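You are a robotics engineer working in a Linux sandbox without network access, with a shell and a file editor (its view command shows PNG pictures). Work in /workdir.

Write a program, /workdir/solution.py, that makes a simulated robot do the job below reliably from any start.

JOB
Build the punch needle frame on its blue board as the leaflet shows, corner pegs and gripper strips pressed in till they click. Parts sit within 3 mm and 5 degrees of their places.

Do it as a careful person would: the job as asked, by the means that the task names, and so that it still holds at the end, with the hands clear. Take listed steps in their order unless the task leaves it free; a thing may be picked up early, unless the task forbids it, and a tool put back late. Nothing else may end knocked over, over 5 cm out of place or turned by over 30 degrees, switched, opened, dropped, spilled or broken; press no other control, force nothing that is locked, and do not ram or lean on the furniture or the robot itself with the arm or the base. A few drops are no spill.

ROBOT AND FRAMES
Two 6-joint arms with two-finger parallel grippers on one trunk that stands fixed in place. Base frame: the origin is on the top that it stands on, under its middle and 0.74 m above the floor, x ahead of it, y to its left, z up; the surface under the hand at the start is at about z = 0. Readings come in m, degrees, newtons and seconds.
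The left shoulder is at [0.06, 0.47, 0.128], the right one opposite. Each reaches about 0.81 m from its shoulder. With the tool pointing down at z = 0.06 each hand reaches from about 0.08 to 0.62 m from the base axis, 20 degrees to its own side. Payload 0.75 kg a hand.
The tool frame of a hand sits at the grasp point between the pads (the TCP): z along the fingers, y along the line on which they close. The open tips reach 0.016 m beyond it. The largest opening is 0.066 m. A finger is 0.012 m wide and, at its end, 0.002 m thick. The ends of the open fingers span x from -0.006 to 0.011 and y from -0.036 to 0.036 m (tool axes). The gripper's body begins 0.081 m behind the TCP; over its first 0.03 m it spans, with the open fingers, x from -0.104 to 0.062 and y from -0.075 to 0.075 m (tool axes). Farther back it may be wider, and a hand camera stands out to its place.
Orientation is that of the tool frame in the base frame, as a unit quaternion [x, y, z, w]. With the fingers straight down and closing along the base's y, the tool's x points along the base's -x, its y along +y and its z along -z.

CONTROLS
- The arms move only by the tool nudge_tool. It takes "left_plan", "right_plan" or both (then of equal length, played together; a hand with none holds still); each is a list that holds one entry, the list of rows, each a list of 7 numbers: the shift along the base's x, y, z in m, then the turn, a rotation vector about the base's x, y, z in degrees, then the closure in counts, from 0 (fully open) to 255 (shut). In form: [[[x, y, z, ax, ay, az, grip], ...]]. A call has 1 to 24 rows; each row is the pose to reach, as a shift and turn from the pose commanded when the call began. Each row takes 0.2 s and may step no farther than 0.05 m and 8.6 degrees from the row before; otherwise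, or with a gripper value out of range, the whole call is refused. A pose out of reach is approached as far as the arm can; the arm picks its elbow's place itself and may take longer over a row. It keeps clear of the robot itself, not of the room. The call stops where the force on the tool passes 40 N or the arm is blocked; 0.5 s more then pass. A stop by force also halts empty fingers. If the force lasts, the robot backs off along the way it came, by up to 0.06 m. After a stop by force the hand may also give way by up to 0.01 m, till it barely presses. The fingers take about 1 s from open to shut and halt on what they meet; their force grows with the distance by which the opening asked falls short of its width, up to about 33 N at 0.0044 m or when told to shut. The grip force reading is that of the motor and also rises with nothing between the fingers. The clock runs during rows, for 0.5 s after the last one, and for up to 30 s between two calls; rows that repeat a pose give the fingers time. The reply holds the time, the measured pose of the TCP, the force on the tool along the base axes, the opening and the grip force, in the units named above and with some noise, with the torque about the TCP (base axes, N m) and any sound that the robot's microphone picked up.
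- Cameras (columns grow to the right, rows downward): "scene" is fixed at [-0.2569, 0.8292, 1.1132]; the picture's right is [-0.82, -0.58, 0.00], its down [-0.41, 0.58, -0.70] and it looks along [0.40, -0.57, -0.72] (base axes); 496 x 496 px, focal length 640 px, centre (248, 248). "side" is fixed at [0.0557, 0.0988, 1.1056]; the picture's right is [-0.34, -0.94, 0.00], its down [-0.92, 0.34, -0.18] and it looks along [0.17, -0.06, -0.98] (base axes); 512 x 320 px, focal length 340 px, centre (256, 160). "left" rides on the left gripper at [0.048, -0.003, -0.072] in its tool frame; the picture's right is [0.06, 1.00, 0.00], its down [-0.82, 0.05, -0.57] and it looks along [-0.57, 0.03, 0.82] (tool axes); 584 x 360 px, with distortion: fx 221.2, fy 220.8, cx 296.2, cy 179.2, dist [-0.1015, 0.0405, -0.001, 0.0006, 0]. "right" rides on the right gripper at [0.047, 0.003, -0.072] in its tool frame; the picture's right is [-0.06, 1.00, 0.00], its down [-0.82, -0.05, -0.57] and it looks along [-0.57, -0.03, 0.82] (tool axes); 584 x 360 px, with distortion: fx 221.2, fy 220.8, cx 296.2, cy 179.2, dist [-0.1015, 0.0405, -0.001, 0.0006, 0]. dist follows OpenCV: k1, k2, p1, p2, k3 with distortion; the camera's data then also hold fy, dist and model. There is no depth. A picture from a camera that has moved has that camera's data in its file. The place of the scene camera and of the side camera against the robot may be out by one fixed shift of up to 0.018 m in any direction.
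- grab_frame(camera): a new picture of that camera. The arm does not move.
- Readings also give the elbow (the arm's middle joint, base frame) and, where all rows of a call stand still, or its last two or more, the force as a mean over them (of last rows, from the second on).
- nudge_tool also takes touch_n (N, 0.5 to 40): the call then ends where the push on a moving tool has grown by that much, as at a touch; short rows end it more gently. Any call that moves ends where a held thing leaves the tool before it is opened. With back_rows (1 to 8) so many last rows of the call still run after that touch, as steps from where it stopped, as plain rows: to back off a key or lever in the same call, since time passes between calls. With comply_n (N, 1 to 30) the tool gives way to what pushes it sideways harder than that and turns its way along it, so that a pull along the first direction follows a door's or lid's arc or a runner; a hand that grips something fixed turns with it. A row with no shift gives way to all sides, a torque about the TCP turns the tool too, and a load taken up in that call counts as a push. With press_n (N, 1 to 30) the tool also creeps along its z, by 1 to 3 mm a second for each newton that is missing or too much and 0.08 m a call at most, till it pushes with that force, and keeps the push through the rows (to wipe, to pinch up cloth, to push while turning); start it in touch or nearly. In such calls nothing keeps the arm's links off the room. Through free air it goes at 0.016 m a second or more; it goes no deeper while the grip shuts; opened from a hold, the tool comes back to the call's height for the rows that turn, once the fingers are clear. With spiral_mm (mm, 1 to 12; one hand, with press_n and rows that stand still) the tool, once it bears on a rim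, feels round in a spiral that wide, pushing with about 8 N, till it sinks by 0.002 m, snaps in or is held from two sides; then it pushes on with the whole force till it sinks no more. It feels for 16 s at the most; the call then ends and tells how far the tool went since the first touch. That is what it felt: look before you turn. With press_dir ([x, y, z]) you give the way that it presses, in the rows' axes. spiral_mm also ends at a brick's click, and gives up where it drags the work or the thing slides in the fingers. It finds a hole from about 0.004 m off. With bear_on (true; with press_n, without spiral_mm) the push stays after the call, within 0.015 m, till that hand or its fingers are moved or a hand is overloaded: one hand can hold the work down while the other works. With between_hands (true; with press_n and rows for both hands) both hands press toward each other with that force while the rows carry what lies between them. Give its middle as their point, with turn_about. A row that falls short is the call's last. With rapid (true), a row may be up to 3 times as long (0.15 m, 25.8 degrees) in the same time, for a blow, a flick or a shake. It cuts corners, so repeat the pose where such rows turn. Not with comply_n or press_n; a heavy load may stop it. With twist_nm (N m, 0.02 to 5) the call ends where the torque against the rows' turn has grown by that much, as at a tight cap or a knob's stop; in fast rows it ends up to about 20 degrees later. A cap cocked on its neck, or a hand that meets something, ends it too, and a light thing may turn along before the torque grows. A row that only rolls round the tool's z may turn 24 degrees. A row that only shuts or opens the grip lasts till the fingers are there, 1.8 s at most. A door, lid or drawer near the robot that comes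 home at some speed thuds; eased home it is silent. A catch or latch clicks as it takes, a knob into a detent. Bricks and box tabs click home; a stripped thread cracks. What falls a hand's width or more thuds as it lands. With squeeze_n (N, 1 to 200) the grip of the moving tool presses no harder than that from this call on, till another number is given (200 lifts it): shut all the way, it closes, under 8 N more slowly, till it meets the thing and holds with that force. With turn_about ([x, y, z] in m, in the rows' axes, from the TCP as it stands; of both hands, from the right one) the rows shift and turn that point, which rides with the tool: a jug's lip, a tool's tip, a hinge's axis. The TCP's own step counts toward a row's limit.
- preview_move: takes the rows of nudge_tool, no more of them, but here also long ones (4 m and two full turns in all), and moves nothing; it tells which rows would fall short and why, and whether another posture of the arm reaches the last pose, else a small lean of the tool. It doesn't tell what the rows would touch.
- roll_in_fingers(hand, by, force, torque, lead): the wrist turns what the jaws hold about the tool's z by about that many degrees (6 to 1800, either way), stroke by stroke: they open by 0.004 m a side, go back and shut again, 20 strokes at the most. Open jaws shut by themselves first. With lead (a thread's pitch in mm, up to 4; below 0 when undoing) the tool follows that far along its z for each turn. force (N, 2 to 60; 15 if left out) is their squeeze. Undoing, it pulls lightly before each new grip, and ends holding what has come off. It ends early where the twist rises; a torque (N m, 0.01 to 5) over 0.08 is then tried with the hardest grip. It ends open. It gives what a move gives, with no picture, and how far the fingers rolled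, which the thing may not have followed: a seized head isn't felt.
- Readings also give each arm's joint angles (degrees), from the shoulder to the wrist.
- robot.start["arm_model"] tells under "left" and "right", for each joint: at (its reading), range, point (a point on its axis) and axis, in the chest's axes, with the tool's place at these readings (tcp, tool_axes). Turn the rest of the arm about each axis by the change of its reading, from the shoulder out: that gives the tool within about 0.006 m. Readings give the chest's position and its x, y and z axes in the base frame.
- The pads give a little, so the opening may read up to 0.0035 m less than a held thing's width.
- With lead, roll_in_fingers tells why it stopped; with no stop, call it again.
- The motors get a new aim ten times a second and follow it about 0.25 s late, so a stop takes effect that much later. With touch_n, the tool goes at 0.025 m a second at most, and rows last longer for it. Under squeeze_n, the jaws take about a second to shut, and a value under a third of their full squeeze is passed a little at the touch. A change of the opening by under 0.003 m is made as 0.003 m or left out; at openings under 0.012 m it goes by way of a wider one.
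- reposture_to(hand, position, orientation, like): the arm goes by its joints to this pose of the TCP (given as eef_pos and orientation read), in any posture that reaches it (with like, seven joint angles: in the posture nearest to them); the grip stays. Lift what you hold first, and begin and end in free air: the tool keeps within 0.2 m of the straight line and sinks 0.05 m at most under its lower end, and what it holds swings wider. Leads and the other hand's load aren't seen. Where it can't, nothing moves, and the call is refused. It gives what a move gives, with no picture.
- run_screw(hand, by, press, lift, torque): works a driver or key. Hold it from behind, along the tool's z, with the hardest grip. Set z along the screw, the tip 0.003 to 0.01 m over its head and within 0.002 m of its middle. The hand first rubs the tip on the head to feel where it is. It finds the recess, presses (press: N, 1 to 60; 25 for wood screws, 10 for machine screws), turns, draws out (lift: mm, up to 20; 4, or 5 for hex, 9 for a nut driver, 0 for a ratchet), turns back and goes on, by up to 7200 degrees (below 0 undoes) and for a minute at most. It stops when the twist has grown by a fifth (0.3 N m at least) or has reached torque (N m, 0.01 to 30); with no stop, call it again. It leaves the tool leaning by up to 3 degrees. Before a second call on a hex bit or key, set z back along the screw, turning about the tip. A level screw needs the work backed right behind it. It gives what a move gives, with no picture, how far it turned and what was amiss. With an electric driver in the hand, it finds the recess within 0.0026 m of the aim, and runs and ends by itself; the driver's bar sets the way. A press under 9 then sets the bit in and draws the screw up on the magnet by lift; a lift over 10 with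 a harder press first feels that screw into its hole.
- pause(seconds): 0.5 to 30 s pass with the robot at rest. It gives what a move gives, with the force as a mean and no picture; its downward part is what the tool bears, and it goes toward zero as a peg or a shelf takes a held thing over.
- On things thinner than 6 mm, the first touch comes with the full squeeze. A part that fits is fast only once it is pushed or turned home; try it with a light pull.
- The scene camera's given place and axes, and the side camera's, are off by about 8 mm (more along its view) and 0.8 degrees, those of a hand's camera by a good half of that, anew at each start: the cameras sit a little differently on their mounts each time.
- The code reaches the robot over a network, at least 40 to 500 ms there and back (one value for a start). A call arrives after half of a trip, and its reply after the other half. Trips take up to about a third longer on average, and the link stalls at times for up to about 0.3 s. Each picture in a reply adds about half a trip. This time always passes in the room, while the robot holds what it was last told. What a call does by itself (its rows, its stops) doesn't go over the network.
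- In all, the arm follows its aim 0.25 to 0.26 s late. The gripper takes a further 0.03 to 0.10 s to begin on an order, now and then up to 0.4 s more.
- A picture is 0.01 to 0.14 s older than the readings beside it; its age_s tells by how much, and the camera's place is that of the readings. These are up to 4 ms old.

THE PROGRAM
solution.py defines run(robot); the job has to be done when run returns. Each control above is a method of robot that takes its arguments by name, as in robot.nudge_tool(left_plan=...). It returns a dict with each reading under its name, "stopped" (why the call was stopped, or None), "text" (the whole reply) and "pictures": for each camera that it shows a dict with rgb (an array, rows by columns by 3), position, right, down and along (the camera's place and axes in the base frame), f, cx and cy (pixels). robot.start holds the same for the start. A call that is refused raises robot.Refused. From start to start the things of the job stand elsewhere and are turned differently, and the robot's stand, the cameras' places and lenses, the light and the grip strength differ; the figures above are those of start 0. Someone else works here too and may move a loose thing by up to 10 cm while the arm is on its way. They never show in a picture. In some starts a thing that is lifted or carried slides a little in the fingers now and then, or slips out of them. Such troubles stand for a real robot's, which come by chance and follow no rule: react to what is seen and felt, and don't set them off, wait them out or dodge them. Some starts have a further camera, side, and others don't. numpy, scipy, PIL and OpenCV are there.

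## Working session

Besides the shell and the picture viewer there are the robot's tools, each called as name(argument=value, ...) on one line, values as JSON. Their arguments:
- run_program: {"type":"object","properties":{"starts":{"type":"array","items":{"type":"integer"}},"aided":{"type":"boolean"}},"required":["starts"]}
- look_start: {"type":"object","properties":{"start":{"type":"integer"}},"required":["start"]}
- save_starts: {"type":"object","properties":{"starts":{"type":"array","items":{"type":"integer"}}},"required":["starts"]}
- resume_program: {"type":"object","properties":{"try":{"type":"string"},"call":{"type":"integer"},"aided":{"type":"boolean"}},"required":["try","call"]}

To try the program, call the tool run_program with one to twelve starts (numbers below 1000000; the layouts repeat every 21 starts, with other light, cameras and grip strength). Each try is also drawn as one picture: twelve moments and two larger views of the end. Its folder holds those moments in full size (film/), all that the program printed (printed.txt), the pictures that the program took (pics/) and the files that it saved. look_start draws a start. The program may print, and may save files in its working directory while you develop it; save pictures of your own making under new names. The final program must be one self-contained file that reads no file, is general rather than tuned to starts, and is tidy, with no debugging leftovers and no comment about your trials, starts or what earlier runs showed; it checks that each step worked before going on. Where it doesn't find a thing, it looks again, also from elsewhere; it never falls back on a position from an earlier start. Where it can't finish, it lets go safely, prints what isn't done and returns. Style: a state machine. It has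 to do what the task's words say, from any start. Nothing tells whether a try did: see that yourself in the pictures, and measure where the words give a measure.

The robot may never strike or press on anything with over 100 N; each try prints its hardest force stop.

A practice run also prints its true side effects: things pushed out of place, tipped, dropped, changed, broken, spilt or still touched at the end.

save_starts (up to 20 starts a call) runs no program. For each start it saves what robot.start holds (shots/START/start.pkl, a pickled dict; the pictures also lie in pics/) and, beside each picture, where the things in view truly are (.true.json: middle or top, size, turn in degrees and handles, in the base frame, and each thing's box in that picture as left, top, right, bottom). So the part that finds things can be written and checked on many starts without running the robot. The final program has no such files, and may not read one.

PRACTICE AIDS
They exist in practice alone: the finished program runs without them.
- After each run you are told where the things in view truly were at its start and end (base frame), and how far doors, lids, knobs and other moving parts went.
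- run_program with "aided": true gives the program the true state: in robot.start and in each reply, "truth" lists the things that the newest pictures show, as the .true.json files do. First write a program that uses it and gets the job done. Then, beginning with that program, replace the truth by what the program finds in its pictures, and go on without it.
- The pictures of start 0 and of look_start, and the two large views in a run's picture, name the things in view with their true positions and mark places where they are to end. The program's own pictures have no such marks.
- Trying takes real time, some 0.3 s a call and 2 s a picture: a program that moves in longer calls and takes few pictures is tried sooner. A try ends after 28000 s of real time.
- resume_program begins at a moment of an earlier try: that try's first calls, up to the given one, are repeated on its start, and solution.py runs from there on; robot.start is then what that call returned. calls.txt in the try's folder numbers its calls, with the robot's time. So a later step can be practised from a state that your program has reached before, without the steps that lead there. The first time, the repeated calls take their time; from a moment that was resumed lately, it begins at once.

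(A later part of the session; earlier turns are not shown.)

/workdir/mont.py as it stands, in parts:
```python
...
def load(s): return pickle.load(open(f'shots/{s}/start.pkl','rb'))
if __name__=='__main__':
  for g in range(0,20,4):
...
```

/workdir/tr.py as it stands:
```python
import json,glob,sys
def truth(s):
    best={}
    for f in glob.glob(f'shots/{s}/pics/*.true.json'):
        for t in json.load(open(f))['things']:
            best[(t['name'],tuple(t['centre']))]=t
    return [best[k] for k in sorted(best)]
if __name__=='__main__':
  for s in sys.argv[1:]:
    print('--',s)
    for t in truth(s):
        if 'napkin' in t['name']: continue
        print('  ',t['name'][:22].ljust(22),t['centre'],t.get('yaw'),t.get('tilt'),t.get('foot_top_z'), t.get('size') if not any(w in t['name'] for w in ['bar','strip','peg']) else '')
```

View /workdir/v/m4.png

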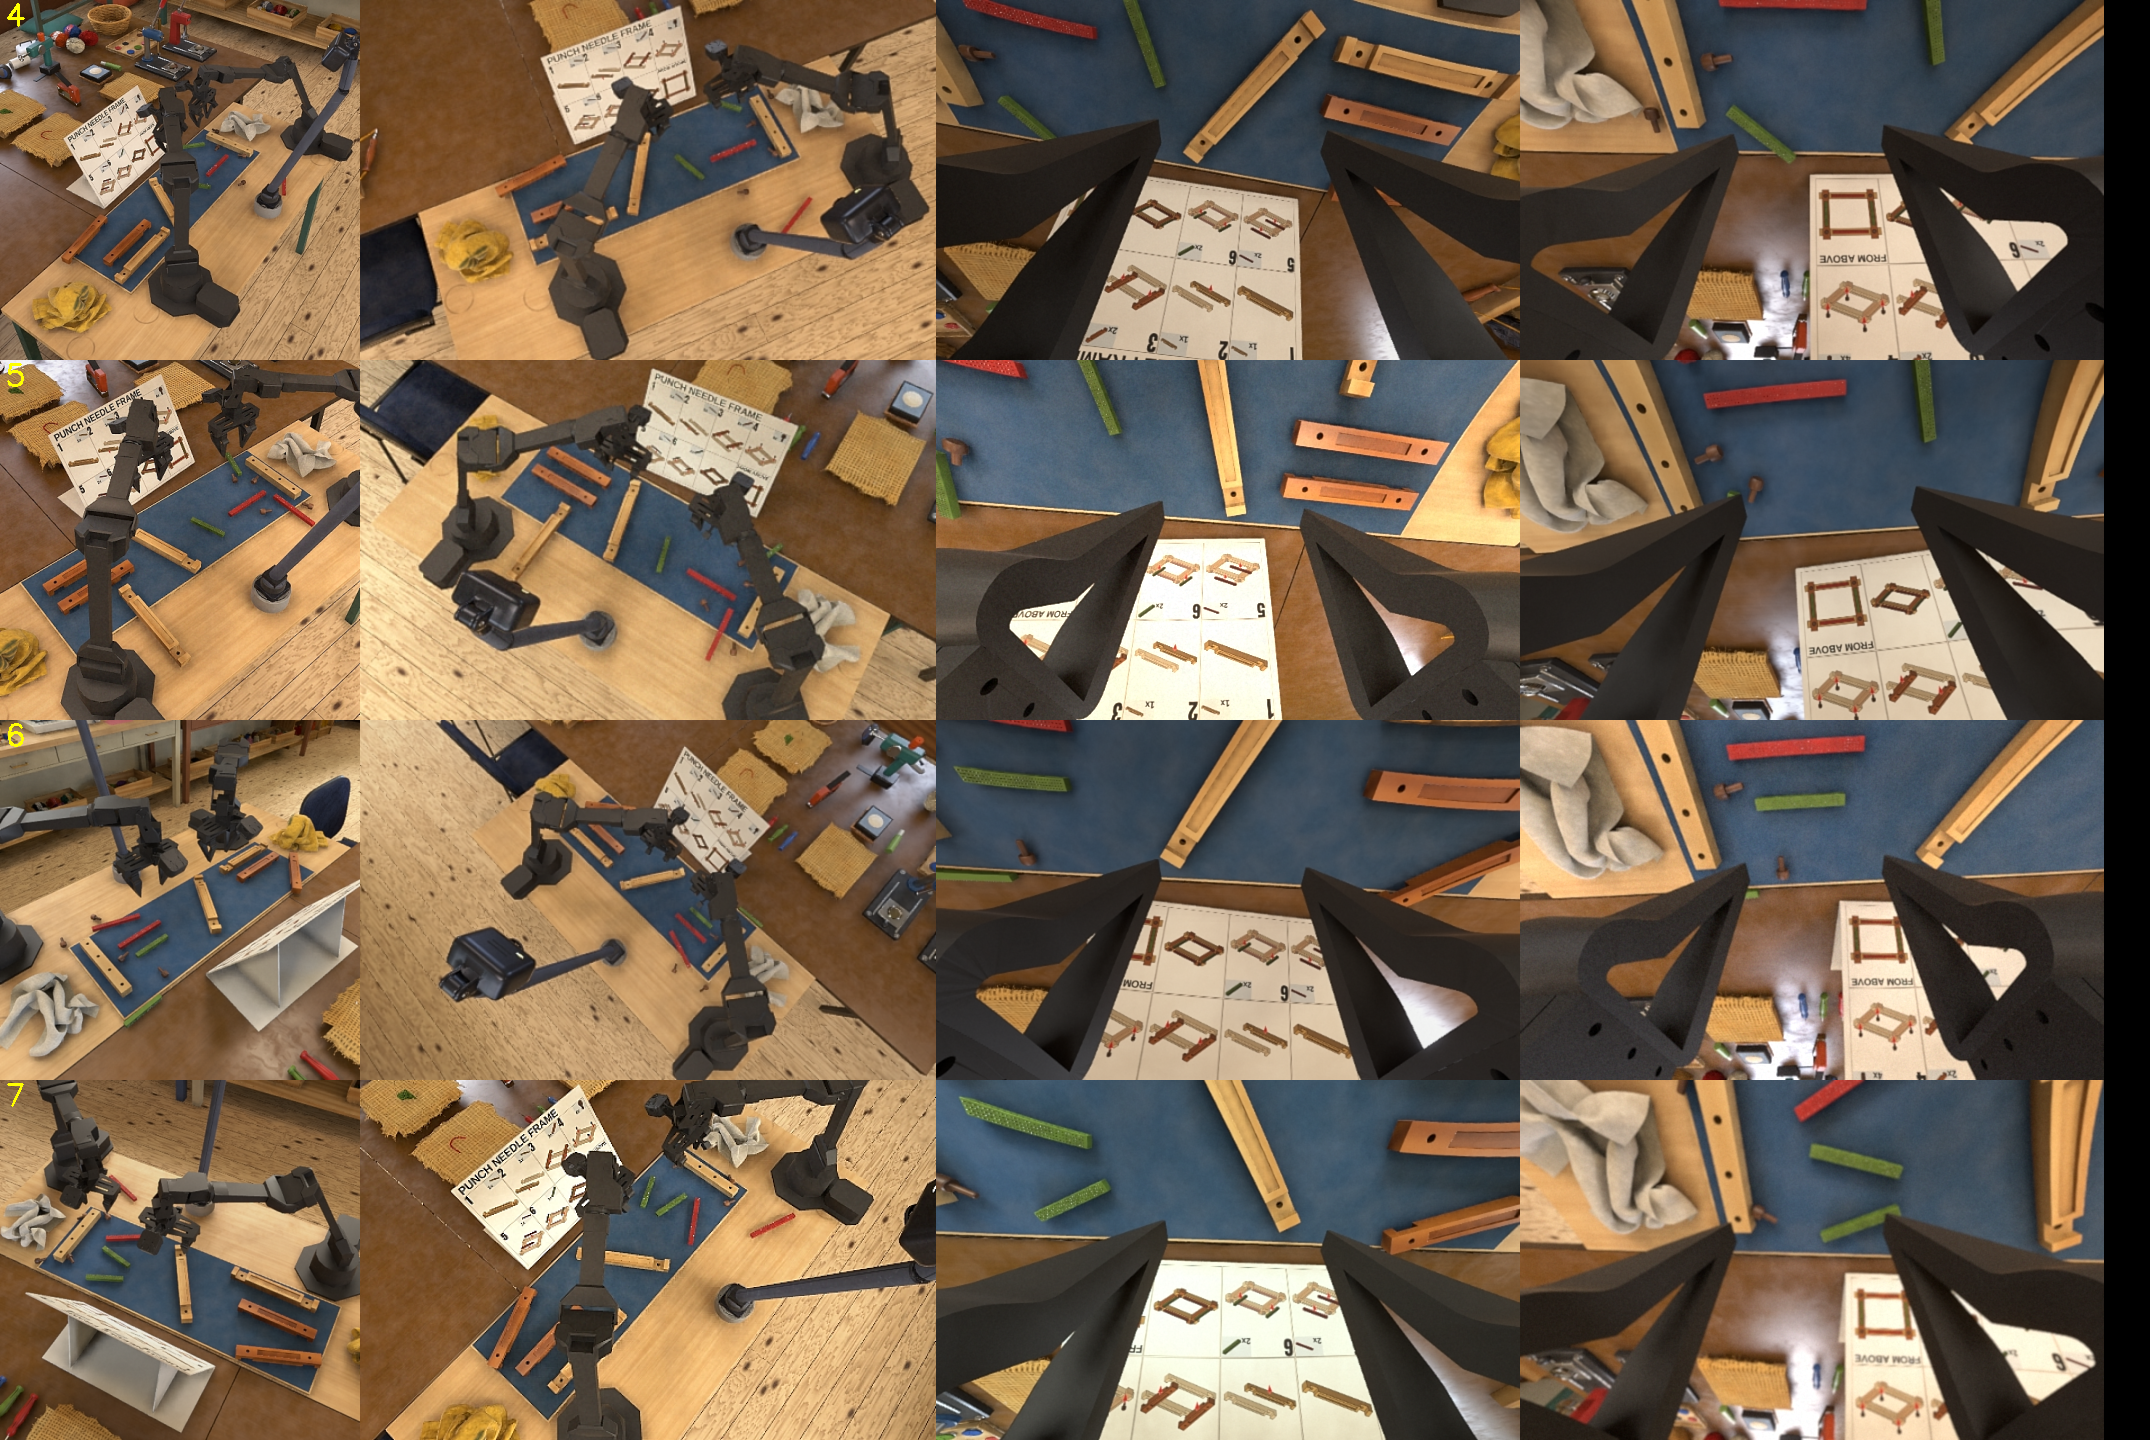

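save_starts(starts=[20,21,22,23])

```text
shots/20: start.pkl, pics/000_scene.true.json, pics/000_right.true.json, pics/000_left.true.json, pics/000_side.true.json
shots/21: start.pkl, pics/000_scene.true.json, pics/000_right.true.json, pics/000_left.true.json, pics/000_side.true.json
shots/22: start.pkl, pics/000_scene.true.json, pics/000_right.true.json, pics/000_left.true.json, pics/000_side.true.json
shots/23: start.pkl, pics/000_scene.true.json, pics/000_right.true.json, pics/000_left.true.json, pics/000_side.true.json
```

```bash
cd /workdir; python3 tr.py $(seq 10 21) | cut -c1-80 | sed 's/ \+/ /g'
```

```text
-- 10
 corner peg [0.138, -0.266, 0.009] 28.0 90 [-0.002, 0.02] 
 corner peg [0.237, -0.252, 0.017] -97.0 90 [0.008, 0.026] 
 corner peg [0.355, -0.338, 0.017] -161.0 90 [0.008, 0.026] 
 corner peg [0.452, -0.331, 0.017] -172.0 90 [0.008, 0.026] 
 frame kit board [0.317, 0.005, 0.016] -90.0 0 [0.0, 0.031] [0.86, 0.29
 frame leaflet [0.591, -0.024, 0.133] -92.0 0 [0.0, 0.265] [0.42, 0.1
 long frame bar [0.232, 0.295, 0.02] -90.0 0 [0.008, 0.032] 
 long frame bar [0.433, 0.099, 0.02] 90.0 0 [0.008, 0.032] 
 long gripper strip [0.168, -0.217, 0.015] 1.0 6 [0.0, 0.029] 
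 long gripper strip [0.275, -0.24, 0.015] -90.0 0 [0.008, 0.022] 
 short frame bar [0.307, 0.285, 0.02] -90.0 0 [0.008, 0.032] 
 short frame bar [0.446, 0.308, 0.02] -177.0 0 [0.008, 0.032] 
 short gripper strip [0.254, -0.077, 0.015] 7.0 0 [0.008, 0.022] 
 short gripper strip [0.421, -0.279, 0.015] -173.0 0 [0.008, 0.022] 
-- 11
 corner peg [0.194, -0.347, 0.009] -14.0 90 [-0.003, 0.021] 
 corner peg [0.281, -0.325, 0.017] 52.0 90 [0.007, 0.027] 
 corner peg [0.301, -0.242, 0.017] 13.0 90 [0.006, 0.028] 
 corner peg [0.476, -0.172, 0.009] -17.0 90 [-0.004, 0.021] 
 frame kit board [0.317, 0.105, 0.016] -90.0 0 [0.0, 0.031] [0.86, 0.29
 frame leaflet [0.605, 0.113, 0.133] -89.0 0 [0.0, 0.265] [0.42, 0.19
 long frame bar [0.232, 0.395, 0.02] -90.0 0 [0.008, 0.032] 
 long frame bar [0.376, 0.044, 0.02] -84.0 0 [0.008, 0.032] 
 long gripper strip [0.091, -0.276, 0.007] -88.0 0 [0.0, 0.014] 
 long gripper strip [0.254, -0.145, 0.015] -91.0 0 [0.008, 0.022] 
 short frame bar [0.307, 0.385, 0.02] -90.0 0 [0.008, 0.032] 
 short frame bar [0.411, 0.418, 0.02] -77.0 0 [0.008, 0.032] 
 short gripper strip [0.142, -0.094, 0.011] 57.0 7 [0.0, 0.023] 
 short gripper strip [0.455, -0.204, 0.015] -160.0 0 [0.008, 0.022] 
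-- 12
 corner peg [0.2, -0.352, 0.009] -64.0 90 [-0.002, 0.02] 
 corner peg [0.258, -0.195, 0.017] -20.0 90 [0.008, 0.026] 
 corner peg [0.354, -0.328, 0.012] -99.0 101 [-0.001, 0.024] 
 corner peg [0.439, -0.205, 0.017] -124.0 90 [0.008, 0.026] 
 frame kit board [0.317, 0.105, 0.016] -90.0 0 [0.0, 0.031] [0.86, 0.29
 frame leaflet [0.584, 0.116, 0.133] -93.0 0 [0.0, 0.265] [0.42, 0.19
 long frame bar [0.117, 0.325, 0.018] -170.0 2 [0.0, 0.035] 
 long frame bar [0.347, 0.061, 0.02] 99.0 0 [0.008, 0.032] 
 long gripper strip [0.103, -0.209, 0.007] -109.0 0 [0.0, 0.014] 
 long gripper strip [0.217, -0.14, 0.015] -90.0 0 [0.008, 0.022] 
 short frame bar [0.308, 0.333, 0.02] -102.0 0 [0.008, 0.032] 
 short frame bar [0.382, 0.385, 0.02] -90.0 0 [0.008, 0.032] 
 short gripper strip [0.293, -0.115, 0.015] 164.0 0 [0.008, 0.022] 
 short gripper strip [0.454, -0.149, 0.015] 177.0 0 [0.008, 0.022] 
-- 13
 corner peg [0.145, -0.243, 0.009] 37.0 90 [-0.003, 0.021] 
 corner peg [0.181, -0.249, 0.017] -94.0 90 [0.008, 0.026] 
 corner peg [0.347, -0.429, 0.011] -123.0 100 [-0.004, 0.027] 
 corner peg [0.407, -0.427, 0.017] -124.0 90 [0.008, 0.026] 
 frame kit board [0.317, 0.005, 0.016] -90.0 0 [0.0, 0.031] [0.86, 0.29
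 frame leaflet [0.595, 0.021, 0.133] -91.0 0 [0.0, 0.265] [0.42, 0.19
 long frame bar [0.2, 0.34, 0.02] -105.0 0 [0.008, 0.032] 
 long frame bar [0.331, 0.034, 0.02] -130.0 0 [0.008, 0.032] 
 long gripper strip [0.217, -0.24, 0.015] -90.0 0 [0.008, 0.022] 
 long gripper strip [0.275, -0.24, 0.015] -90.0 0 [0.008, 0.022] 
 short frame bar [0.307, 0.285, 0.02] -90.0 0 [0.008, 0.032] 
 short frame bar [0.398, 0.311, 0.02] 64.0 0 [0.008, 0.032] 
 short gripper strip [0.341, -0.254, 0.015] -80.0 0 [0.008, 0.022] 
 short gripper strip [0.452, -0.265, 0.015] -166.0 0 [0.008, 0.022] 
-- 14
 corner peg [0.129, -0.314, 0.009] -162.0 90 [-0.001, 0.019] 
 corner peg [0.134, -0.122, 0.009] -68.0 90 [-0.002, 0.02] 
 corner peg [0.297, -0.318, 0.017] -89.0 90 [0.008, 0.026] 
 corner peg [0.4, -0.314, 0.017] 22.0 90 [0.008, 0.026] 
 frame kit board [0.317, 0.105, 0.016] -90.0 0 [0.0, 0.031] [0.86, 0.29
 frame leaflet [0.599, 0.093, 0.133] -92.0 0 [0.0, 0.265] [0.42, 0.19
 long frame bar [0.217, 0.427, 0.02] 81.0 0 [0.008, 0.032] 
 long frame bar [0.343, 0.083, 0.02] -87.0 0 [0.008, 0.032] 
 long gripper strip [0.12, -0.203, 0.012] 150.0 4 [0.0, 0.023] 
 long gripper strip [0.248, -0.151, 0.015] 123.0 0 [0.008, 0.022] 
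 short frame bar [0.307, 0.385, 0.02] -90.0 0 [0.008, 0.032] 
 short frame bar [0.451, 0.431, 0.02] -141.0 0 [0.008, 0.032] 
 short gripper strip [0.333, -0.14, 0.015] -90.0 0 [0.008, 0.022] 
 short gripper strip [0.376, -0.194, 0.015] 81.0 0 [0.008, 0.022] 
-- 15
 corner peg [0.121, -0.22, 0.009] 131.0 90 [-0.001, 0.019] 
 corner peg [0.258, -0.352, 0.009] 111.0 90 [-0.002, 0.02] 
 corner peg [0.337, -0.233, 0.017] 77.0 90 [0.006, 0.028] 
 corner peg [0.389, -0.225, 0.017] 176.0 90 [0.006, 0.028] 
 frame kit board [0.317, 0.105, 0.016] -90.0 0 [0.0, 0.031] [0.86, 0.29
 frame leaflet [0.587, 0.037, 0.133] -90.0 0 [0.0, 0.265] [0.42, 0.19
 long frame bar [0.225, 0.328, 0.02] -87.0 0 [0.008, 0.032] 
 long frame bar [0.327, 0.105, 0.02] -14.0 0 [0.008, 0.032] 
 long gripper strip [0.158, -0.125, 0.014] -15.0 5 [0.0, 0.028] 
 long gripper strip [0.275, -0.14, 0.015] -90.0 0 [0.008, 0.022] 
 short frame bar [0.307, 0.385, 0.02] -90.0 0 [0.008, 0.032] 
 short frame bar [0.413, 0.396, 0.02] -103.0 0 [0.008, 0.032] 
 short gripper strip [0.301, -0.005, 0.015] 153.0 0 [0.008, 0.022] 
 short gripper strip [0.459, -0.18, 0.015] -84.0 0 [0.008, 0.022] 
-- 16
 corner peg [0.153, -0.34, 0.009] -126.0 90 [-0.001, 0.019] 
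 corner peg [0.207, -0.505, 0.017] 152.0 90 [0.008, 0.026] 
 corner peg [0.291, -0.528, 0.012] -84.0 101 [-0.001, 0.024] 
 corner peg [0.439, -0.375, 0.017] -138.0 90 [0.008, 0.026] 
 frame kit board [0.317, -0.095, 0.016] -90.0 0 [0.0, 0.031] [0.86, 0.2
 frame leaflet [0.6, -0.138, 0.133] -92.0 0 [0.0, 0.265] [0.42, 0.193
 long frame bar [0.128, 0.179, 0.017] 127.0 4 [0.0, 0.035] 
 long frame bar [0.375, -0.06, 0.02] -88.0 0 [0.008, 0.032] 
 long gripper strip [0.231, -0.359, 0.015] -84.0 0 [0.008, 0.022] 
 long gripper strip [0.275, -0.34, 0.015] -90.0 0 [0.008, 0.022] 
 short frame bar [0.307, 0.185, 0.02] -90.0 0 [0.008, 0.032] 
 short frame bar [0.393, 0.228, 0.02] 76.0 0 [0.008, 0.032] 
 short gripper strip [0.255, -0.186, 0.015] -140.0 0 [0.008, 0.022] 
 short gripper strip [0.436, -0.542, 0.007] -2.0 90 [0.0, 0.014] 
 yellow t-shirt [0.286, 0.48, 0.032] None None None None
-- 17
 corner peg [0.15, -0.282, 0.009] -127.0 90 [-0.002, 0.02] 
 corner peg [0.151, -0.313, 0.009] 127.0 90 [-0.002, 0.02] 
 corner peg [0.431, -0.235, 0.017] 20.0 90 [0.008, 0.026] 
 corner peg [0.437, -0.184, 0.017] -97.0 90 [0.008, 0.026] 
 frame kit board [0.317, 0.105, 0.016] -90.0 0 [0.0, 0.031] [0.86, 0.29
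 frame leaflet [0.622, 0.112, 0.133] -91.0 0 [0.0, 0.265] [0.42, 0.19
 long frame bar [0.232, 0.395, 0.02] -90.0 0 [0.008, 0.032] 
 long frame bar [0.419, 0.112, 0.02] -78.0 0 [0.008, 0.032] 
 long gripper strip [0.122, -0.152, 0.012] 5.0 4 [0.0, 0.024] 
 long gripper strip [0.279, -0.128, 0.015] -90.0 0 [0.008, 0.022] 
 short frame bar [0.286, 0.308, 0.02] 91.0 0 [0.008, 0.032] 
 short frame bar [0.408, 0.456, 0.02] 75.0 0 [0.008, 0.032] 
 short gripper strip [0.186, 0.007, 0.015] 110.0 0 [0.008, 0.022] 
 short gripper strip [0.391, -0.14, 0.015] -90.0 0 [0.008, 0.022] 
-- 18
 corner peg [0.18, -0.301, 0.017] 125.0 90 [0.006, 0.028] 
 corner peg [0.181, -0.149, 0.017] 60.0 90 [0.006, 0.028] 
 corner peg [0.329, -0.223, 0.017] 62.0 90 [0.006, 0.028] 
 corner peg [0.439, -0.255, 0.017] 106.0 90 [0.006, 0.028] 
 frame kit board [0.317, 0.105, 0.016] -90.0 0 [0.0, 0.031] [0.86, 0.29
 frame leaflet [0.593, 0.053, 0.133] -88.0 0 [0.0, 0.265] [0.42, 0.19
 long frame bar [0.232, 0.395, 0.02] -90.0 0 [0.008, 0.032] 
 long frame bar [0.338, 0.056, 0.02] 33.0 0 [0.008, 0.032] 
 long gripper strip [0.217, -0.14, 0.015] -90.0 0 [0.008, 0.022] 
 long gripper strip [0.275, -0.14, 0.015] -90.0 0 [0.008, 0.022] 
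 short frame bar [0.307, 0.385, 0.02] -90.0 0 [0.008, 0.032] 
 short frame bar [0.435, 0.443, 0.02] 121.0 0 [0.008, 0.032] 
 short gripper strip [0.333, -0.14, 0.015] -90.0 0 [0.008, 0.022] 
 short gripper strip [0.412, -0.172, 0.015] -160.0 0 [0.008, 0.022] 
-- 19
 corner peg [0.154, -0.364, 0.007] -170.0 77 [-0.009, 0.024] 
 corner peg [0.273, -0.43, 0.017] 19.0 90 [0.006, 0.028] 
 corner peg [0.384, -0.22, 0.017] 173.0 90 [0.006, 0.028] 
 corner peg [0.447, -0.414, 0.017] 117.0 90 [0.006, 0.028] 
 frame kit board [0.317, 0.005, 0.016] -90.0 0 [0.0, 0.031] [0.86, 0.29
 frame leaflet [0.598, 0.008, 0.133] -93.0 0 [0.0, 0.265] [0.42, 0.19
 long frame bar [0.231, 0.332, 0.02] -93.0 0 [0.008, 0.032] 
 long frame bar [0.338, 0.033, 0.02] 19.0 0 [0.008, 0.032] 
 long gripper strip [0.16, -0.303, 0.014] 15.0 5 [0.0, 0.028] 
 long gripper strip [0.275, -0.26, 0.015] -90.0 0 [0.008, 0.022] 
 short frame bar [0.307, 0.285, 0.02] -90.0 0 [0.008, 0.032] 
 short frame bar [0.424, 0.358, 0.02] -49.0 0 [0.008, 0.032] 
 short gripper strip [0.162, -0.152, 0.013] -55.0 10 [0.0, 0.027] 
 short gripper strip [0.464, -0.276, 0.015] -59.0 14 [0.0, 0.03] 
-- 20
 corner peg [0.139, -0.297, 0.009] -77.0 90 [-0.002, 0.02] 
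 corner peg [0.147, -0.25, 0.009] 28.0 90 [-0.002, 0.02] 
 corner peg [0.391, -0.45, 0.009] -102.0 90 [-0.004, 0.021] 
 corner peg [0.453, -0.288, 0.017] 170.0 90 [0.008, 0.026] 
 frame kit board [0.317, 0.005, 0.016] -90.0 0 [0.0, 0.031] [0.86, 0.29
 frame leaflet [0.618, -0.044, 0.133] -85.0 0 [0.0, 0.265] [0.42, 0.1
 long frame bar [0.136, 0.231, 0.018] 30.0 3 [0.0, 0.036] 
 long frame bar [0.387, 0.005, 0.02] -90.0 0 [0.008, 0.032] 
 long gripper strip [0.217, -0.24, 0.015] -90.0 0 [0.008, 0.022] 
 long gripper strip [0.275, -0.24, 0.015] -90.0 0 [0.008, 0.022] 
 short frame bar [0.307, 0.285, 0.02] -90.0 0 [0.008, 0.032] 
 short frame bar [0.403, 0.359, 0.02] -84.0 0 [0.008, 0.032] 
 short gripper strip [0.267, -0.104, 0.015] 135.0 0 [0.008, 0.022] 
 short gripper strip [0.391, -0.24, 0.015] -90.0 0 [0.008, 0.022] 
-- 21
 corner peg [0.156, -0.187, 0.009] 137.0 90 [-0.001, 0.02] 
 corner peg [0.275, -0.33, 0.028] -90.0 0 [0.01, 0.045] 
 corner peg [0.302, -0.293, 0.017] 84.0 90 [0.008, 0.026] 
 corner peg [0.347, -0.294, 0.017] 165.0 90 [0.008, 0.026] 
 frame kit board [0.317, 0.055, 0.016] -90.0 0 [0.0, 0.031] [0.86, 0.29
 frame leaflet [0.592, 0.037, 0.133] -92.0 0 [0.0, 0.265] [0.42, 0.19
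 long frame bar [0.199, 0.273, 0.02] 66.0 0 [0.008, 0.032] 
 long frame bar [0.422, 0.059, 0.02] -78.0 0 [0.008, 0.032] 
 long gripper strip [0.226, -0.211, 0.015] 81.0 0 [0.008, 0.022] 
 long gripper strip [0.275, -0.19, 0.015] -90.0 0 [0.008, 0.022] 
 short frame bar [0.307, 0.335, 0.02] -90.0 0 [0.008, 0.032] 
 short frame bar [0.424, 0.396, 0.02] -98.0 0 [0.008, 0.032] 
 short gripper strip [0.333, -0.19, 0.015] -90.0 0 [0.008, 0.022] 
 short gripper strip [0.442, -0.288, 0.015] 76.0 0 [0.008, 0.022] 
```

```bash
cd /workdir; cat > solution.py <<'E'
import numpy as np, pickle, os, sys
from scipy.spatial.transform import Rotation as Rot
DOWN=Rot.from_quat([0,1,0,0])
def run(robot):
    print(os.getcwd(), os.listdir('.'), [a for a in dir(robot) if not a.startswith('_')])
    st=robot.start
    cmd={h:[np.array(st[h+'_eef_pos']),Rot.from_quat(st[h+'_orientation'])] for h in ('left','right')}
    log=[]
    def go(h,p,R,g=0,**kw):
        p0,R0=cmd[h]; d=np.array(p)-p0; rv=(R*R0.inv()).as_rotvec(degrees=True)
        n=int(max(2,np.ceil(np.linalg.norm(d)/0.03),np.ceil(np.linalg.norm(rv)/7)))
        rows=[[*(d*k/n),*(rv*k/n),g] for k in range(1,n+1)]+[[*d,*rv,g]]*2
        rows=[[float(x) for x in r] for r in rows]
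        r=robot.nudge_tool(**{h+'_plan':[rows]},**kw)
        cmd[h]=[np.array(p),R]
        print('GO',h,p,r['text'],list(r['pictures']),[k for k in r])
        return r
    def shot(h):
        r=robot.grab_frame(camera=h); print(r['text']); log.append(r); return r
    def ori(yaw=0,pitch=0): return Rot.from_euler('z',yaw,degrees=True)*Rot.from_euler('y',-pitch,degrees=True)*DOWN
    go('right',[0.3,-0.3,0.2],ori())
    for y in (0.17,0.08,-0.02,-0.1):
        for x,z in ((0.46,0.2),(0.44,0.11)):
            go('left',[x,y,z],ori(0,45 if z>.15 else 35)); shot('left')
    go('left',[0.35,0.1,0.2],ori())
    go('left',[0.30,0.33,0.10],ori()); shot('left')
    go('left',[0.31,0.26,0.07],ori()); shot('left')
    go('left',[0.42,0.13,0.07],ori(0,0)); shot('left')
    go('left',[0.3,0.2,0.2],ori())
    go('right',[0.33,-0.3,0.08],ori()); shot('right')
    go('right',[0.33,-0.2,0.06],ori()); shot('right')
    go('right',[0.33,-0.25,0.2],ori(0,-30)); shot('right')
    pickle.dump(log,open('log.pkl','wb'))
E
```

```text
(no output)
```

run_program(starts=[0], aided=true)

```text
start 0: the program ran to its end; ended at 37 s after 31 calls; force stops 0; side effects: resist napkin was pushed out of place; picture: runs/004_start0/film.png
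truly, at the start (base frame, m): long frame bar middle [0.199, 0.273, 0.02], turned 66.0 degrees; short frame bar middle [0.307, 0.335, 0.02], turned -90.0 degrees; short frame bar middle [0.424, 0.396, 0.02], turned -98.0 degrees; long gripper strip middle [0.226, -0.211, 0.015], turned 81.0 degrees; long gripper strip middle [0.275, -0.19, 0.015], turned -90.0 degrees; short gripper strip middle [0.333, -0.19, 0.015], turned -90.0 degrees; short gripper strip middle [0.442, -0.288, 0.015], turned 76.0 degrees; corner peg middle [0.156, -0.187, 0.009], turned 137.0 degrees; corner peg middle [0.275, -0.33, 0.028], turned -90.0 degrees; corner peg middle [0.302, -0.293, 0.017], turned 84.0 degrees; corner peg middle [0.347, -0.294, 0.017], turned 165.0 degrees; long frame bar middle [0.422, 0.059, 0.02], turned -78.0 degrees; frame kit board middle [0.317, 0.055, 0.016], turned -90.0 degrees; cream napkin middle [0.327, -0.492, 0.022], its own corners [[0.408, -0.422, 0.001], [0.369, -0.543, 0.001], [0.342, -0.607, 0.001], [0.297, -0.437, 0.045]], 24% lying open; frame leaflet middle [0.592, 0.037, 0.133], turned -92.0 degrees
truly, at the end (base frame, m): long frame bar middle [0.302, 0.157, 0.02], turned 60.0 degrees; short frame bar middle [0.435, 0.195, 0.02], turned -94.0 degrees; short frame bar middle [0.539, 0.254, 0.02], turned -105.0 degrees; long gripper strip middle [0.272, -0.326, 0.015], turned 75.0 degrees; long gripper strip middle [0.324, -0.311, 0.015], turned -97.0 degrees; short gripper strip middle [0.381, -0.318, 0.015], turned -97.0 degrees; short gripper strip middle [0.478, -0.428, 0.015], turned 70.0 degrees; corner peg middle [0.156, -0.187, 0.009], turned 138.0 degrees; corner peg middle [0.307, -0.45, 0.028], turned -97.0 degrees; corner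 peg middle [0.337, -0.417, 0.017], turned 167.0 degrees; corner peg middle [0.384, -0.42, 0.017], turned 69.0 degrees; long frame bar middle [0.496, -0.076, 0.02], turned -85.0 degrees; frame kit board middle [0.394, -0.073, 0.016], turned -97.0 degrees; cream napkin middle [0.33, -0.545, 0.021], its own corners [[0.419, -0.533, 0.001], [0.378, -0.594, 0.001], [0.346, -0.631, 0.001], [0.292, -0.492, 0.06]], 21% lying open; yellow t-shirt middle [0.286, 0.63, 0.032], its own corners (two of the hem, then the upper outer ends) [[0.29, 0.551, 0.001], [0.282, 0.623, 0.001], [0.384, 0.679, 0.001], [0.209, 0.575, 0.001]], the middle of its top edge [0.308, 0.714, 0.005], 20% lying open; frame leaflet middle [0.646, 0.001, 0.133], turned -97.0 degrees
_width: 0.0659
left_finger_force: 0.0
left_joint angles: [41.1, -2.5, 0.0, 109.3, 4.6, 77.8, 39.9]
left_elbow: [0.0949, 0.4399, 0.43]
right_eef_pos: [0.3261, -0.2033, 0.0636]
right_orientation: [-0.001, 1.0, 0.003, 0.002]
right_ft_force: [-4.7, -5.0, -0.2]
right_mean force: [-4.12, -3.98, -0.46]
right_ft_torque: [0.08, -0.04, 0.03]
right_grip_width: 0.0659
right_finger_force: 0.1
right_joint angles: [45.1, 10.8, 0.0, 108.8, 0.1, 60.1, 44.9]
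right_elbow: [0.141, -0.389, 0.4118]
right joints allow a turn about the tool's z of: [130.0, -220.0]
chest position: [0.0001, -0.0001, 0.128]
chest axes: [[1.0, 0.0, 0.0], [0.0, 1.0, 0.0], [0.0, 0.0, 1.0]] [] ['stopped', 'text', 't', 'left_eef_pos', 'left_orientation', 'left_ft_force', 'left_mean force', 'left_ft_torque', 'left_grip_width', 'left_finger_force', 'left_joint angles', 'left_elbow', 'right_eef_pos', 'right_orientation', 'right_ft_force', 'right_mean force', 'right_ft_torque', 'right_grip_width', 'right_finger_force', 'right_joint angles', 'right_elbow', "right joints allow a turn about the tool's z of", 'chest position', 'chest axes', 'truth', 'pictures']
taken
GO right [0.33, -0.25, 0.2] t: 37.1
left_eef_pos: [0.2885, 0.2497, 0.1451]
left_orientation: [0.001, 0.998, -0.004, -0.056]
left_ft_force: [3.2, -1.9, -1.1]
left_mean force: [3.3, -2.7, -0.89]
left_ft_torque: [-0.07, -0.06, 0.01]
left_grip_width: 0.0659
left_finger_force: 0.1
left_joint angles: [41.1, -2.6, 0.0, 109.4, 4.6, 77.8, 39.9]
left_elbow: [0.0949, 0.4399, 0.43]
right_eef_pos: [0.3272, -0.2509, 0.2023]
right_orientation: [0.004, 0.967, 0.002, -0.254]
right_ft_force: [-7.0, -3.8, -2.9]
right_mean force: [-6.1, -3.66, -2.27]
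right_ft_torque: [0.03, -0.17, -0.07]
right_grip_width: 0.0659
right_finger_force: 0.1
right_joint angles: [30.8, 13.3, 0.0, 82.5, 15.8, 109.3, 33.1]
right_elbow: [0.1691, -0.405, 0.406]
right joints allow a turn about the tool's z of: [140.0, -200.0]
chest position: [0.0001, -0.0001, 0.128]
chest axes: [[1.0, 0.0, 0.0], [0.0, 1.0, 0.0], [0.0, 0.0, 1.0]] [] ['stopped', 'text', 't', 'left_eef_pos', 'left_orientation', 'left_ft_force', 'left_mean force', 'left_ft_torque', 'left_grip_width', 'left_finger_force', 'left_joint angles', 'left_elbow', 'right_eef_pos', 'right_orientation', 'right_ft_force', 'right_mean force', 'right_ft_torque', 'right_grip_width', 'right_finger_force', 'right_joint angles', 'right_elbow', "right joints allow a turn about the tool's z of", 'chest position', 'chest axes', 'truth', 'pictures']
taken
```

View /workdir/runs/004_start0/film.png

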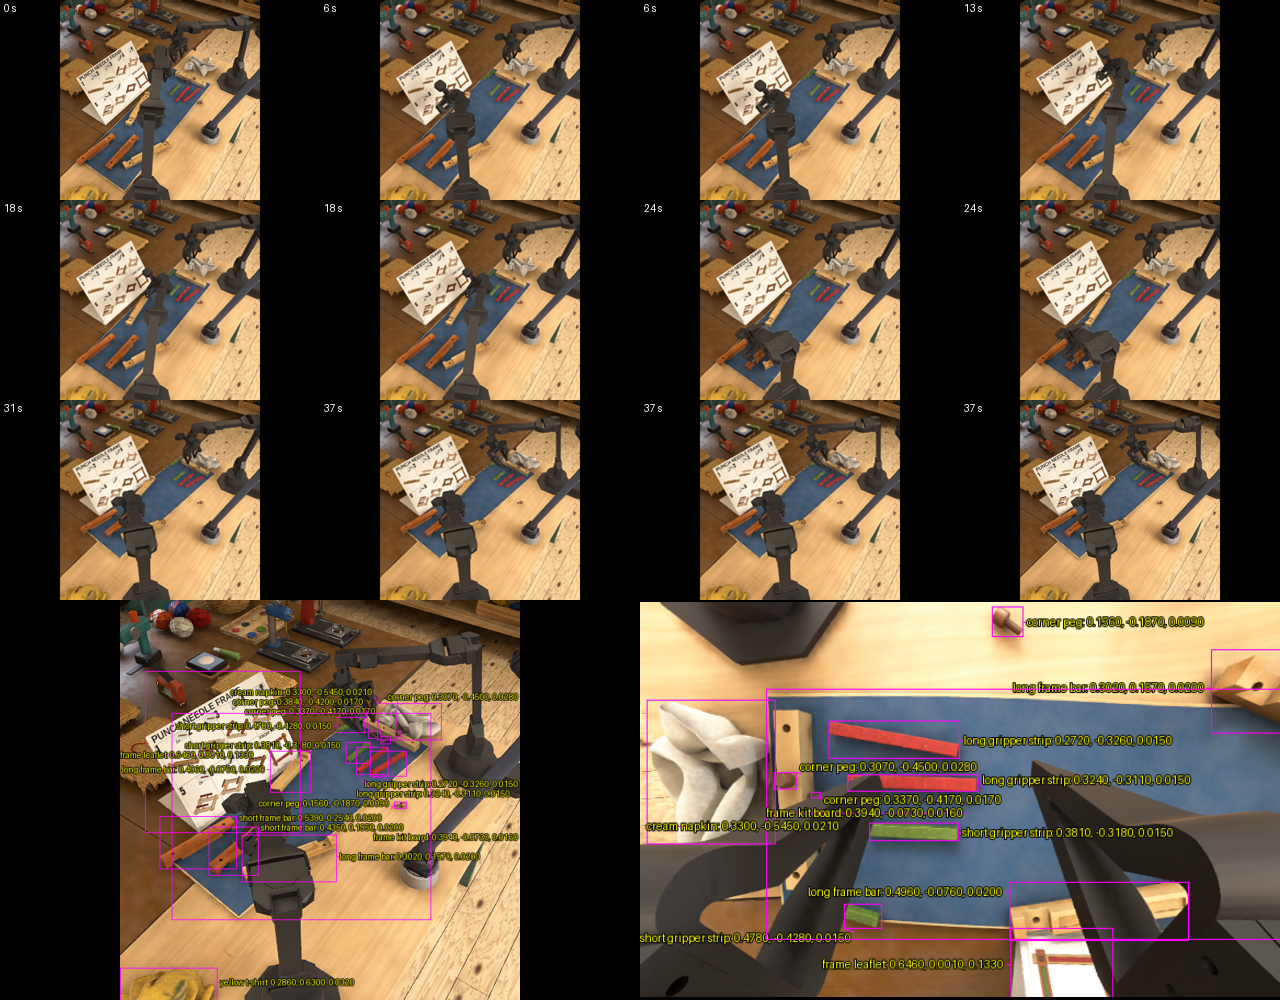

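```bash
cd /workdir/runs/004_start0; ls . pics film; cat calls.txt | cut -c1-200; head -60 printed.txt | cut -c1-400; grep -E "^GO|left_eef_pos|left_orient|left_ft_force|stop" printed.txt | cut -c1-100 | paste - - - - | uniq | head -60
```

```text
.:
calls.txt
film
film.png
log.pkl
pics
printed.txt
solution.py

film:
00_0s.png
01_6s.png
02_6s.png
03_13s.png
04_18s.png
05_18s.png
06_24s.png
07_24s.png
08_31s.png
09_37s.png
10_37s.png
11_37s.png

pics:
000_left.json
000_left.png
000_right.json
000_right.png
000_scene.json
000_scene.png
000_side.json
000_side.png
003_left.json
003_left.png
006_left.json
006_left.png
008_left.json
008_left.png
010_left.json
010_left.png
013_left.json
013_left.png
015_left.json
015_left.png
017_left.json
017_left.png
020_left.json
020_left.png
024_left.json
024_left.png
026_left.json
026_left.png
028_left.json
028_left.png
032_right.json
032_right.png
034_right.json
034_right.png
037_right.json
037_right.png
1 1.6 s nudge_tool
2 4.2 s nudge_tool
3 4.3 s grab_frame
4 6.2 s nudge_tool
5 6.3 s grab_frame
6 8.4 s nudge_tool
7 8.6 s grab_frame
8 10.5 s nudge_tool
9 10.7 s grab_frame
10 12.8 s nudge_tool
11 12.9 s grab_frame
12 14.8 s nudge_tool
13 14.9 s grab_frame
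14 16.2 s nudge_tool
15 16.3 s grab_frame
16 18.2 s nudge_tool
17 18.4 s grab_frame
18 21.0 s nudge_tool
19 23.9 s nudge_tool
20 24.0 s grab_frame
21 25.7 s nudge_tool
22 25.8 s grab_frame
23 28.1 s nudge_tool
24 28.2 s grab_frame
25 30.7 s nudge_tool
26 32.8 s nudge_tool
27 32.9 s grab_frame
28 34.9 s nudge_tool
29 35.0 s grab_frame
30 37.1 s nudge_tool
31 37.2 s grab_frame
/workdir/runs/004_start0 ['.link', 'solution.py', 'printed.txt', 'pics'] ['Refused', 'start']
GO right [0.3, -0.3, 0.2] t: 1.6
left_eef_pos: [0.2863, 0.0486, 0.2641]
left_orientation: [0.0, 1.0, 0.008, -0.004]
left_ft_force: [2.6, -4.5, 4.3]
left_mean force: [3.07, -5.37, 3.87]
left_ft_torque: [0.15, 0.1, 0.0]
left_grip_width: 0.0659
left_finger_force: 0.1
left_joint angles: [61.7, 29.8, 0.0, 39.7, 0.0, 111.5, 61.7]
left_elbow: [0.155, 0.2931, 0.359]
right_eef_pos: [0.3, -0.299, 0.1982]
right_orientation: [-0.002, 1.0, -0.003, -0.007]
right_ft_force: [5.4, 4.3, 2.7]
right_mean force: [4.43, 3.57, 1.99]
right_ft_torque: [-0.1, 0.2, 0.01]
right_grip_width: 0.0659
right_finger_force: 0.1
right_joint angles: [35.4, -11.3, 0.0, 108.2, 0.2, 84.0, 35.1]
right_elbow: [0.06, -0.4699, 0.4339]
right joints allow a turn about the tool's z of: [140.0, -210.0]
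chest position: [0.0001, -0.0001, 0.128]
chest axes: [[1.0, 0.0, 0.0], [0.0, 1.0, 0.0], [0.0, 0.0, 1.0]] [] ['stopped', 'text', 't', 'left_eef_pos', 'left_orientation', 'left_ft_force', 'left_mean force', 'left_ft_torque', 'left_grip_width', 'left_finger_force', 'left_joint angles', 'left_elbow', 'right_eef_pos', 'right_orientation', 'right_ft_force', 'right_mean force', 'right_ft_torque', 'right_grip_width', 'right_finger_force', 'right
GO left [0.46, 0.17, 0.2] t: 4.2
left_eef_pos: [0.4584, 0.1714, 0.1918]
left_orientation: [0.009, 0.927, 0.003, 0.374]
left_ft_force: [4.7, -5.9, -0.1]
left_mean force: [4.35, -5.47, 0.35]
left_ft_torque: [0.06, 0.1, 0.08]
left_grip_width: 0.0659
left_finger_force: 0.1
left_joint angles: [49.0, 9.1, 0.0, 96.1, -42.2, 51.0, 68.2]
left_elbow: [0.13, 0.39, 0.4151]
right_eef_pos: [0.2998, -0.2993, 0.198]
right_orientation: [-0.001, 1.0, -0.003, -0.007]
right_ft_force: [4.0, 4.0, 1.5]
right_mean force: [4.5, 3.57, 2.21]
right_ft_torque: [-0.05, 0.14, -0.07]
right_grip_width: 0.0659
right_finger_force: 0.0
right_joint angles: [35.3, -11.3, 0.0, 108.3, 0.2, 83.9, 35.1]
right_elbow: [0.06, -0.4699, 0.4339]
left joints allow a turn about the tool's z of: [240.0, -100.0]
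chest position: [0.0001, -0.0001, 0.128]
chest axes: [[1.0, 0.0, 0.0], [0.0, 1.0, 0.0], [0.0, 0.0, 1.0]] [] ['stopped', 'text', 't', 'left_eef_pos', 'left_orientation', 'left_ft_force', 'left_mean force', 'left_ft_torque', 'left_grip_width', 'left_finger_force', 'left_joint angles', 'left_elbow', 'right_eef_pos', 'right_orientation', 'right_ft_force', 'right_mean force', 'right_ft_torque', 'right_grip_width', 'right_finger_force', 'right
taken
GO left [0.44, 0.17, 0.11] t: 6.2
left_eef_pos: [0.4376, 0.1718, 0.119]
left_orientation: [0.005, 0.952, -0.005, 0.305]
left_ft_force: [-0.8, -1.1, 2.5]
left_mean force: [0.2, -0.78, 2.34]
left_ft_torque: [0.18, 0.08, 0.08]
left_grip_width: 0.0659
left_finger_force: 0.0
left_joint angles: [48.5, 12.4, 0.0, 102.5, -36.6, 45.5, 69.5]
left_elbow: [0.1409, 0.378, 0.408]
right_eef_pos: [0.2997, -0.2995, 0.198]
right_orientation: [-0.001, 1.0, -0.003, -0.007]
right_ft_force: [3.4, 3.4, 1.4]
right_mean force: [3.99, 3.85, 1.06]
GO right [0.3, -0.3, 0.2] t: 1.6	left_eef_pos: [0.2863, 0.0486, 0.2641]	left_orientation: [0.0, 1.0, 0.008, -0.004]	left_ft_force: [2.6, -4.5, 4.3]
chest axes: [[1.0, 0.0, 0.0], [0.0, 1.0, 0.0], [0.0, 0.0, 1.0]] [] ['stopped', 'text', 't', 'left_ee	GO left [0.46, 0.17, 0.2] t: 4.2	left_eef_pos: [0.4584, 0.1714, 0.1918]	left_orientation: [0.009, 0.927, 0.003, 0.374]
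left_ft_force: [4.7, -5.9, -0.1]	chest axes: [[1.0, 0.0, 0.0], [0.0, 1.0, 0.0], [0.0, 0.0, 1.0]] [] ['stopped', 'text', 't', 'left_ee	GO left [0.44, 0.17, 0.11] t: 6.2	left_eef_pos: [0.4376, 0.1718, 0.119]
left_orientation: [0.005, 0.952, -0.005, 0.305]	left_ft_force: [-0.8, -1.1, 2.5]	chest axes: [[1.0, 0.0, 0.0], [0.0, 1.0, 0.0], [0.0, 0.0, 1.0]] [] ['stopped', 'text', 't', 'left_ee	GO left [0.46, 0.08, 0.2] t: 8.4
left_eef_pos: [0.4601, 0.0825, 0.2018]	left_orientation: [0.002, 0.925, -0.004, 0.38]	left_ft_force: [-0.7, 1.4, -0.3]	chest axes: [[1.0, 0.0, 0.0], [0.0, 1.0, 0.0], [0.0, 0.0, 1.0]] [] ['stopped', 'text', 't', 'left_ee
GO left [0.44, 0.08, 0.11] t: 10.5	left_eef_pos: [0.4382, 0.0793, 0.1164]	left_orientation: [0.005, 0.953, -0.005, 0.302]	left_ft_force: [0.1, 0.1, 2.6]
chest axes: [[1.0, 0.0, 0.0], [0.0, 1.0, 0.0], [0.0, 0.0, 1.0]] [] ['stopped', 'text', 't', 'left_ee	GO left [0.46, -0.02, 0.2] t: 12.8	left_eef_pos: [0.4587, -0.0184, 0.1992]	left_orientation: [0.004, 0.926, -0.004, 0.379]
left_ft_force: [-6.2, 11.5, -3.7]	chest axes: [[1.0, 0.0, 0.0], [0.0, 1.0, 0.0], [0.0, 0.0, 1.0]] [] ['stopped', 'text', 't', 'left_ee	GO left [0.44, -0.02, 0.11] t: 14.8	left_eef_pos: [0.4376, -0.0182, 0.1098]
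left_orientation: [0.008, 0.953, -0.003, 0.302]	left_ft_force: [0.4, -2.0, 2.0]	chest axes: [[1.0, 0.0, 0.0], [0.0, 1.0, 0.0], [0.0, 0.0, 1.0]] [] ['stopped', 'text', 't', 'left_ee	GO left [0.46, -0.1, 0.2] t: 16.2
left_eef_pos: [0.4469, -0.0497, 0.1458]	left_orientation: [0.006, 0.944, -0.004, 0.33]	left_ft_force: [-2.3, 3.7, 0.2]	chest axes: [[1.0, 0.0, 0.0], [0.0, 1.0, 0.0], [0.0, 0.0, 1.0]] [] ['stopped', 'text', 't', 'left_ee
GO left [0.44, -0.1, 0.11] t: 18.2	left_eef_pos: [0.4255, -0.0472, 0.0481]	left_orientation: [0.012, 0.968, 0.004, 0.251]	left_ft_force: [0.5, -1.4, 4.3]
chest axes: [[1.0, 0.0, 0.0001], [0.0, 1.0, 0.0], [-0.0001, 0.0, 1.0]] [] ['stopped', 'text', 't', '	GO left [0.35, 0.1, 0.2] t: 21.0	left_eef_pos: [0.3389, 0.1466, 0.1395]	left_orientation: [-0.003, 0.998, 0.001, -0.058]
left_ft_force: [4.6, -4.8, -0.4]	chest axes: [[1.0, 0.0, 0.0], [0.0, 1.0, 0.0], [0.0, 0.0, 1.0]] [] ['stopped', 'text', 't', 'left_ee	GO left [0.3, 0.33, 0.1] t: 23.9	left_eef_pos: [0.2849, 0.379, 0.0488]
left_orientation: [-0.001, 0.998, -0.008, -0.059]	left_ft_force: [4.4, -2.5, 0.2]	chest axes: [[1.0, 0.0, 0.0], [0.0, 1.0, 0.0], [0.0, 0.0, 1.0]] [] ['stopped', 'text', 't', 'left_ee	GO left [0.31, 0.26, 0.07] t: 25.7
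left_eef_pos: [0.2923, 0.3212, 0.0256]	left_orientation: [-0.012, 0.999, 0.0, -0.053]	left_ft_force: [-14.8, 19.9, 23.1]	chest axes: [[1.0, 0.0, 0.0002], [0.0, 1.0, 0.0003], [-0.0002, -0.0003, 1.0]] [] ['stopped', 'text',
GO left [0.42, 0.13, 0.07] t: 28.1	left_eef_pos: [0.4067, 0.1896, 0.0258]	left_orientation: [-0.012, 0.999, -0.002, -0.051]	left_ft_force: [-12.6, 14.9, 15.5]
chest axes: [[1.0, 0.0, 0.0002], [0.0, 1.0, 0.0001], [-0.0002, -0.0001, 1.0]] [] ['stopped', 'text',	GO left [0.3, 0.2, 0.2] t: 30.7	left_eef_pos: [0.2898, 0.2489, 0.1451]	left_orientation: [0.0, 0.998, -0.004, -0.055]
left_ft_force: [4.8, -4.0, 0.1]	chest axes: [[1.0, 0.0, 0.0], [0.0, 1.0, 0.0], [0.0, 0.0, 1.0]] [] ['stopped', 'text', 't', 'left_ee	GO right [0.33, -0.3, 0.08] t: 32.8	left_eef_pos: [0.2894, 0.2492, 0.1451]
left_orientation: [0.0, 0.998, -0.004, -0.055]	left_ft_force: [4.4, -2.4, -1.1]	chest axes: [[1.0, 0.0, 0.0], [0.0, 1.0, 0.0], [0.0, 0.0, 1.0]] [] ['stopped', 'text', 't', 'left_ee	GO right [0.33, -0.2, 0.06] t: 34.9
left_eef_pos: [0.2888, 0.2496, 0.1451]	left_orientation: [0.001, 0.998, -0.004, -0.056]	left_ft_force: [2.3, -2.3, -0.9]	chest axes: [[1.0, 0.0, 0.0], [0.0, 1.0, 0.0], [0.0, 0.0, 1.0]] [] ['stopped', 'text', 't', 'left_ee
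GO right [0.33, -0.25, 0.2] t: 37.1	left_eef_pos: [0.2885, 0.2497, 0.1451]	left_orientation: [0.001, 0.998, -0.004, -0.056]	left_ft_force: [3.2, -1.9, -1.1]
chest axes: [[1.0, 0.0, 0.0], [0.0, 1.0, 0.0], [0.0, 0.0, 1.0]] [] ['stopped', 'text', 't', 'left_ee			
```

```bash
cd /workdir/runs/004_start0; grep -A26 "GO left \[0.46, -0.1, 0.2\]" printed.txt | cut -c1-300; cat > /workdir/sheet.py <<'E'
import cv2,numpy as np,sys
def sheet(files,out,cols=3,scale=1.0,rot=False,label=True):
    ims=[]
    for f in files:
        im=cv2.imread(f) if isinstance(f,str) else f
        if rot: im=im[::-1,::-1].copy()
        im=cv2.resize(im,None,fx=scale,fy=scale,interpolation=cv2.INTER_CUBIC if scale>1 else cv2.INTER_AREA)
        if label and isinstance(f,str): cv2.putText(im,f.split('/')[-1][:-4],(4,16),0,0.55,(0,255,255),1)
        ims.append(im)
    H=max(i.shape[0] for i in ims);W=max(i.shape[1] for i in ims)
    ims=[np.pad(i,((0,H-i.shape[0]),(0,W-i.shape[1]),(0,0))) for i in ims]
    while len(ims)%cols: ims.append(np.zeros_like(ims[0]))
    cv2.imwrite(out,np.vstack([np.hstack(ims[i:i+cols]) for i in range(0,len(ims),cols)]))
if __name__=='__main__':
    sheet(sys.argv[5:],sys.argv[1],int(sys.argv[2]),float(sys.argv[3]),sys.argv[4]=='r')
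E
python3 /workdir/sheet.py /workdir/v/a.png 2 1.6 r pics/003_left.png pics/006_left.png pics/008_left.png pics/010_left.png pics/013_left.png pics/015_left.png
```

```text
GO left [0.46, -0.1, 0.2] t: 16.2
left_eef_pos: [0.4469, -0.0497, 0.1458]
left_orientation: [0.006, 0.944, -0.004, 0.33]
left_ft_force: [-2.3, 3.7, 0.2]
left_ft_torque: [-0.12, -0.04, -0.08]
left_grip_width: 0.0659
left_finger_force: 0.0
left_joint angles: [63.1, 60.3, 0.0, 14.9, -33.6, 85.3, 59.3]
left_elbow: [0.1909, 0.2109, 0.2249]
left hand out of reach, approached as far as the arm can: row 3 (row 3: the arm is stretched; short by 0.025 m and 2.0 degrees)
right_eef_pos: [0.2992, -0.2999, 0.1982]
right_orientation: [-0.001, 1.0, -0.003, -0.005]
right_ft_force: [2.2, 1.6, -0.3]
right_ft_torque: [0.0, 0.06, -0.02]
right_grip_width: 0.0659
right_finger_force: 0.1
right_joint angles: [35.3, -11.6, 0.0, 108.5, 0.1, 83.8, 35.1]
right_elbow: [0.058, -0.4709, 0.4341]
left joints allow a turn about the tool's z of: [230.0, -110.0]
chest position: [0.0001, -0.0001, 0.128]
chest axes: [[1.0, 0.0, 0.0], [0.0, 1.0, 0.0], [0.0, 0.0, 1.0]] [] ['stopped', 'text', 't', 'left_eef_pos', 'left_orientation', 'left_ft_force', 'left_ft_torque', 'left_grip_width', 'left_finger_force', 'left_joint angles', 'left_elbow', 'left hand out of reach, approached as far as the arm can', 'r
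taken
GO left [0.44, -0.1, 0.11] t: 18.2
left_eef_pos: [0.4255, -0.0472, 0.0481]
left_orientation: [0.012, 0.968, 0.004, 0.251]
left_ft_force: [0.5, -1.4, 4.3]
left_mean force: [3.47, -7.16, 4.71]
```

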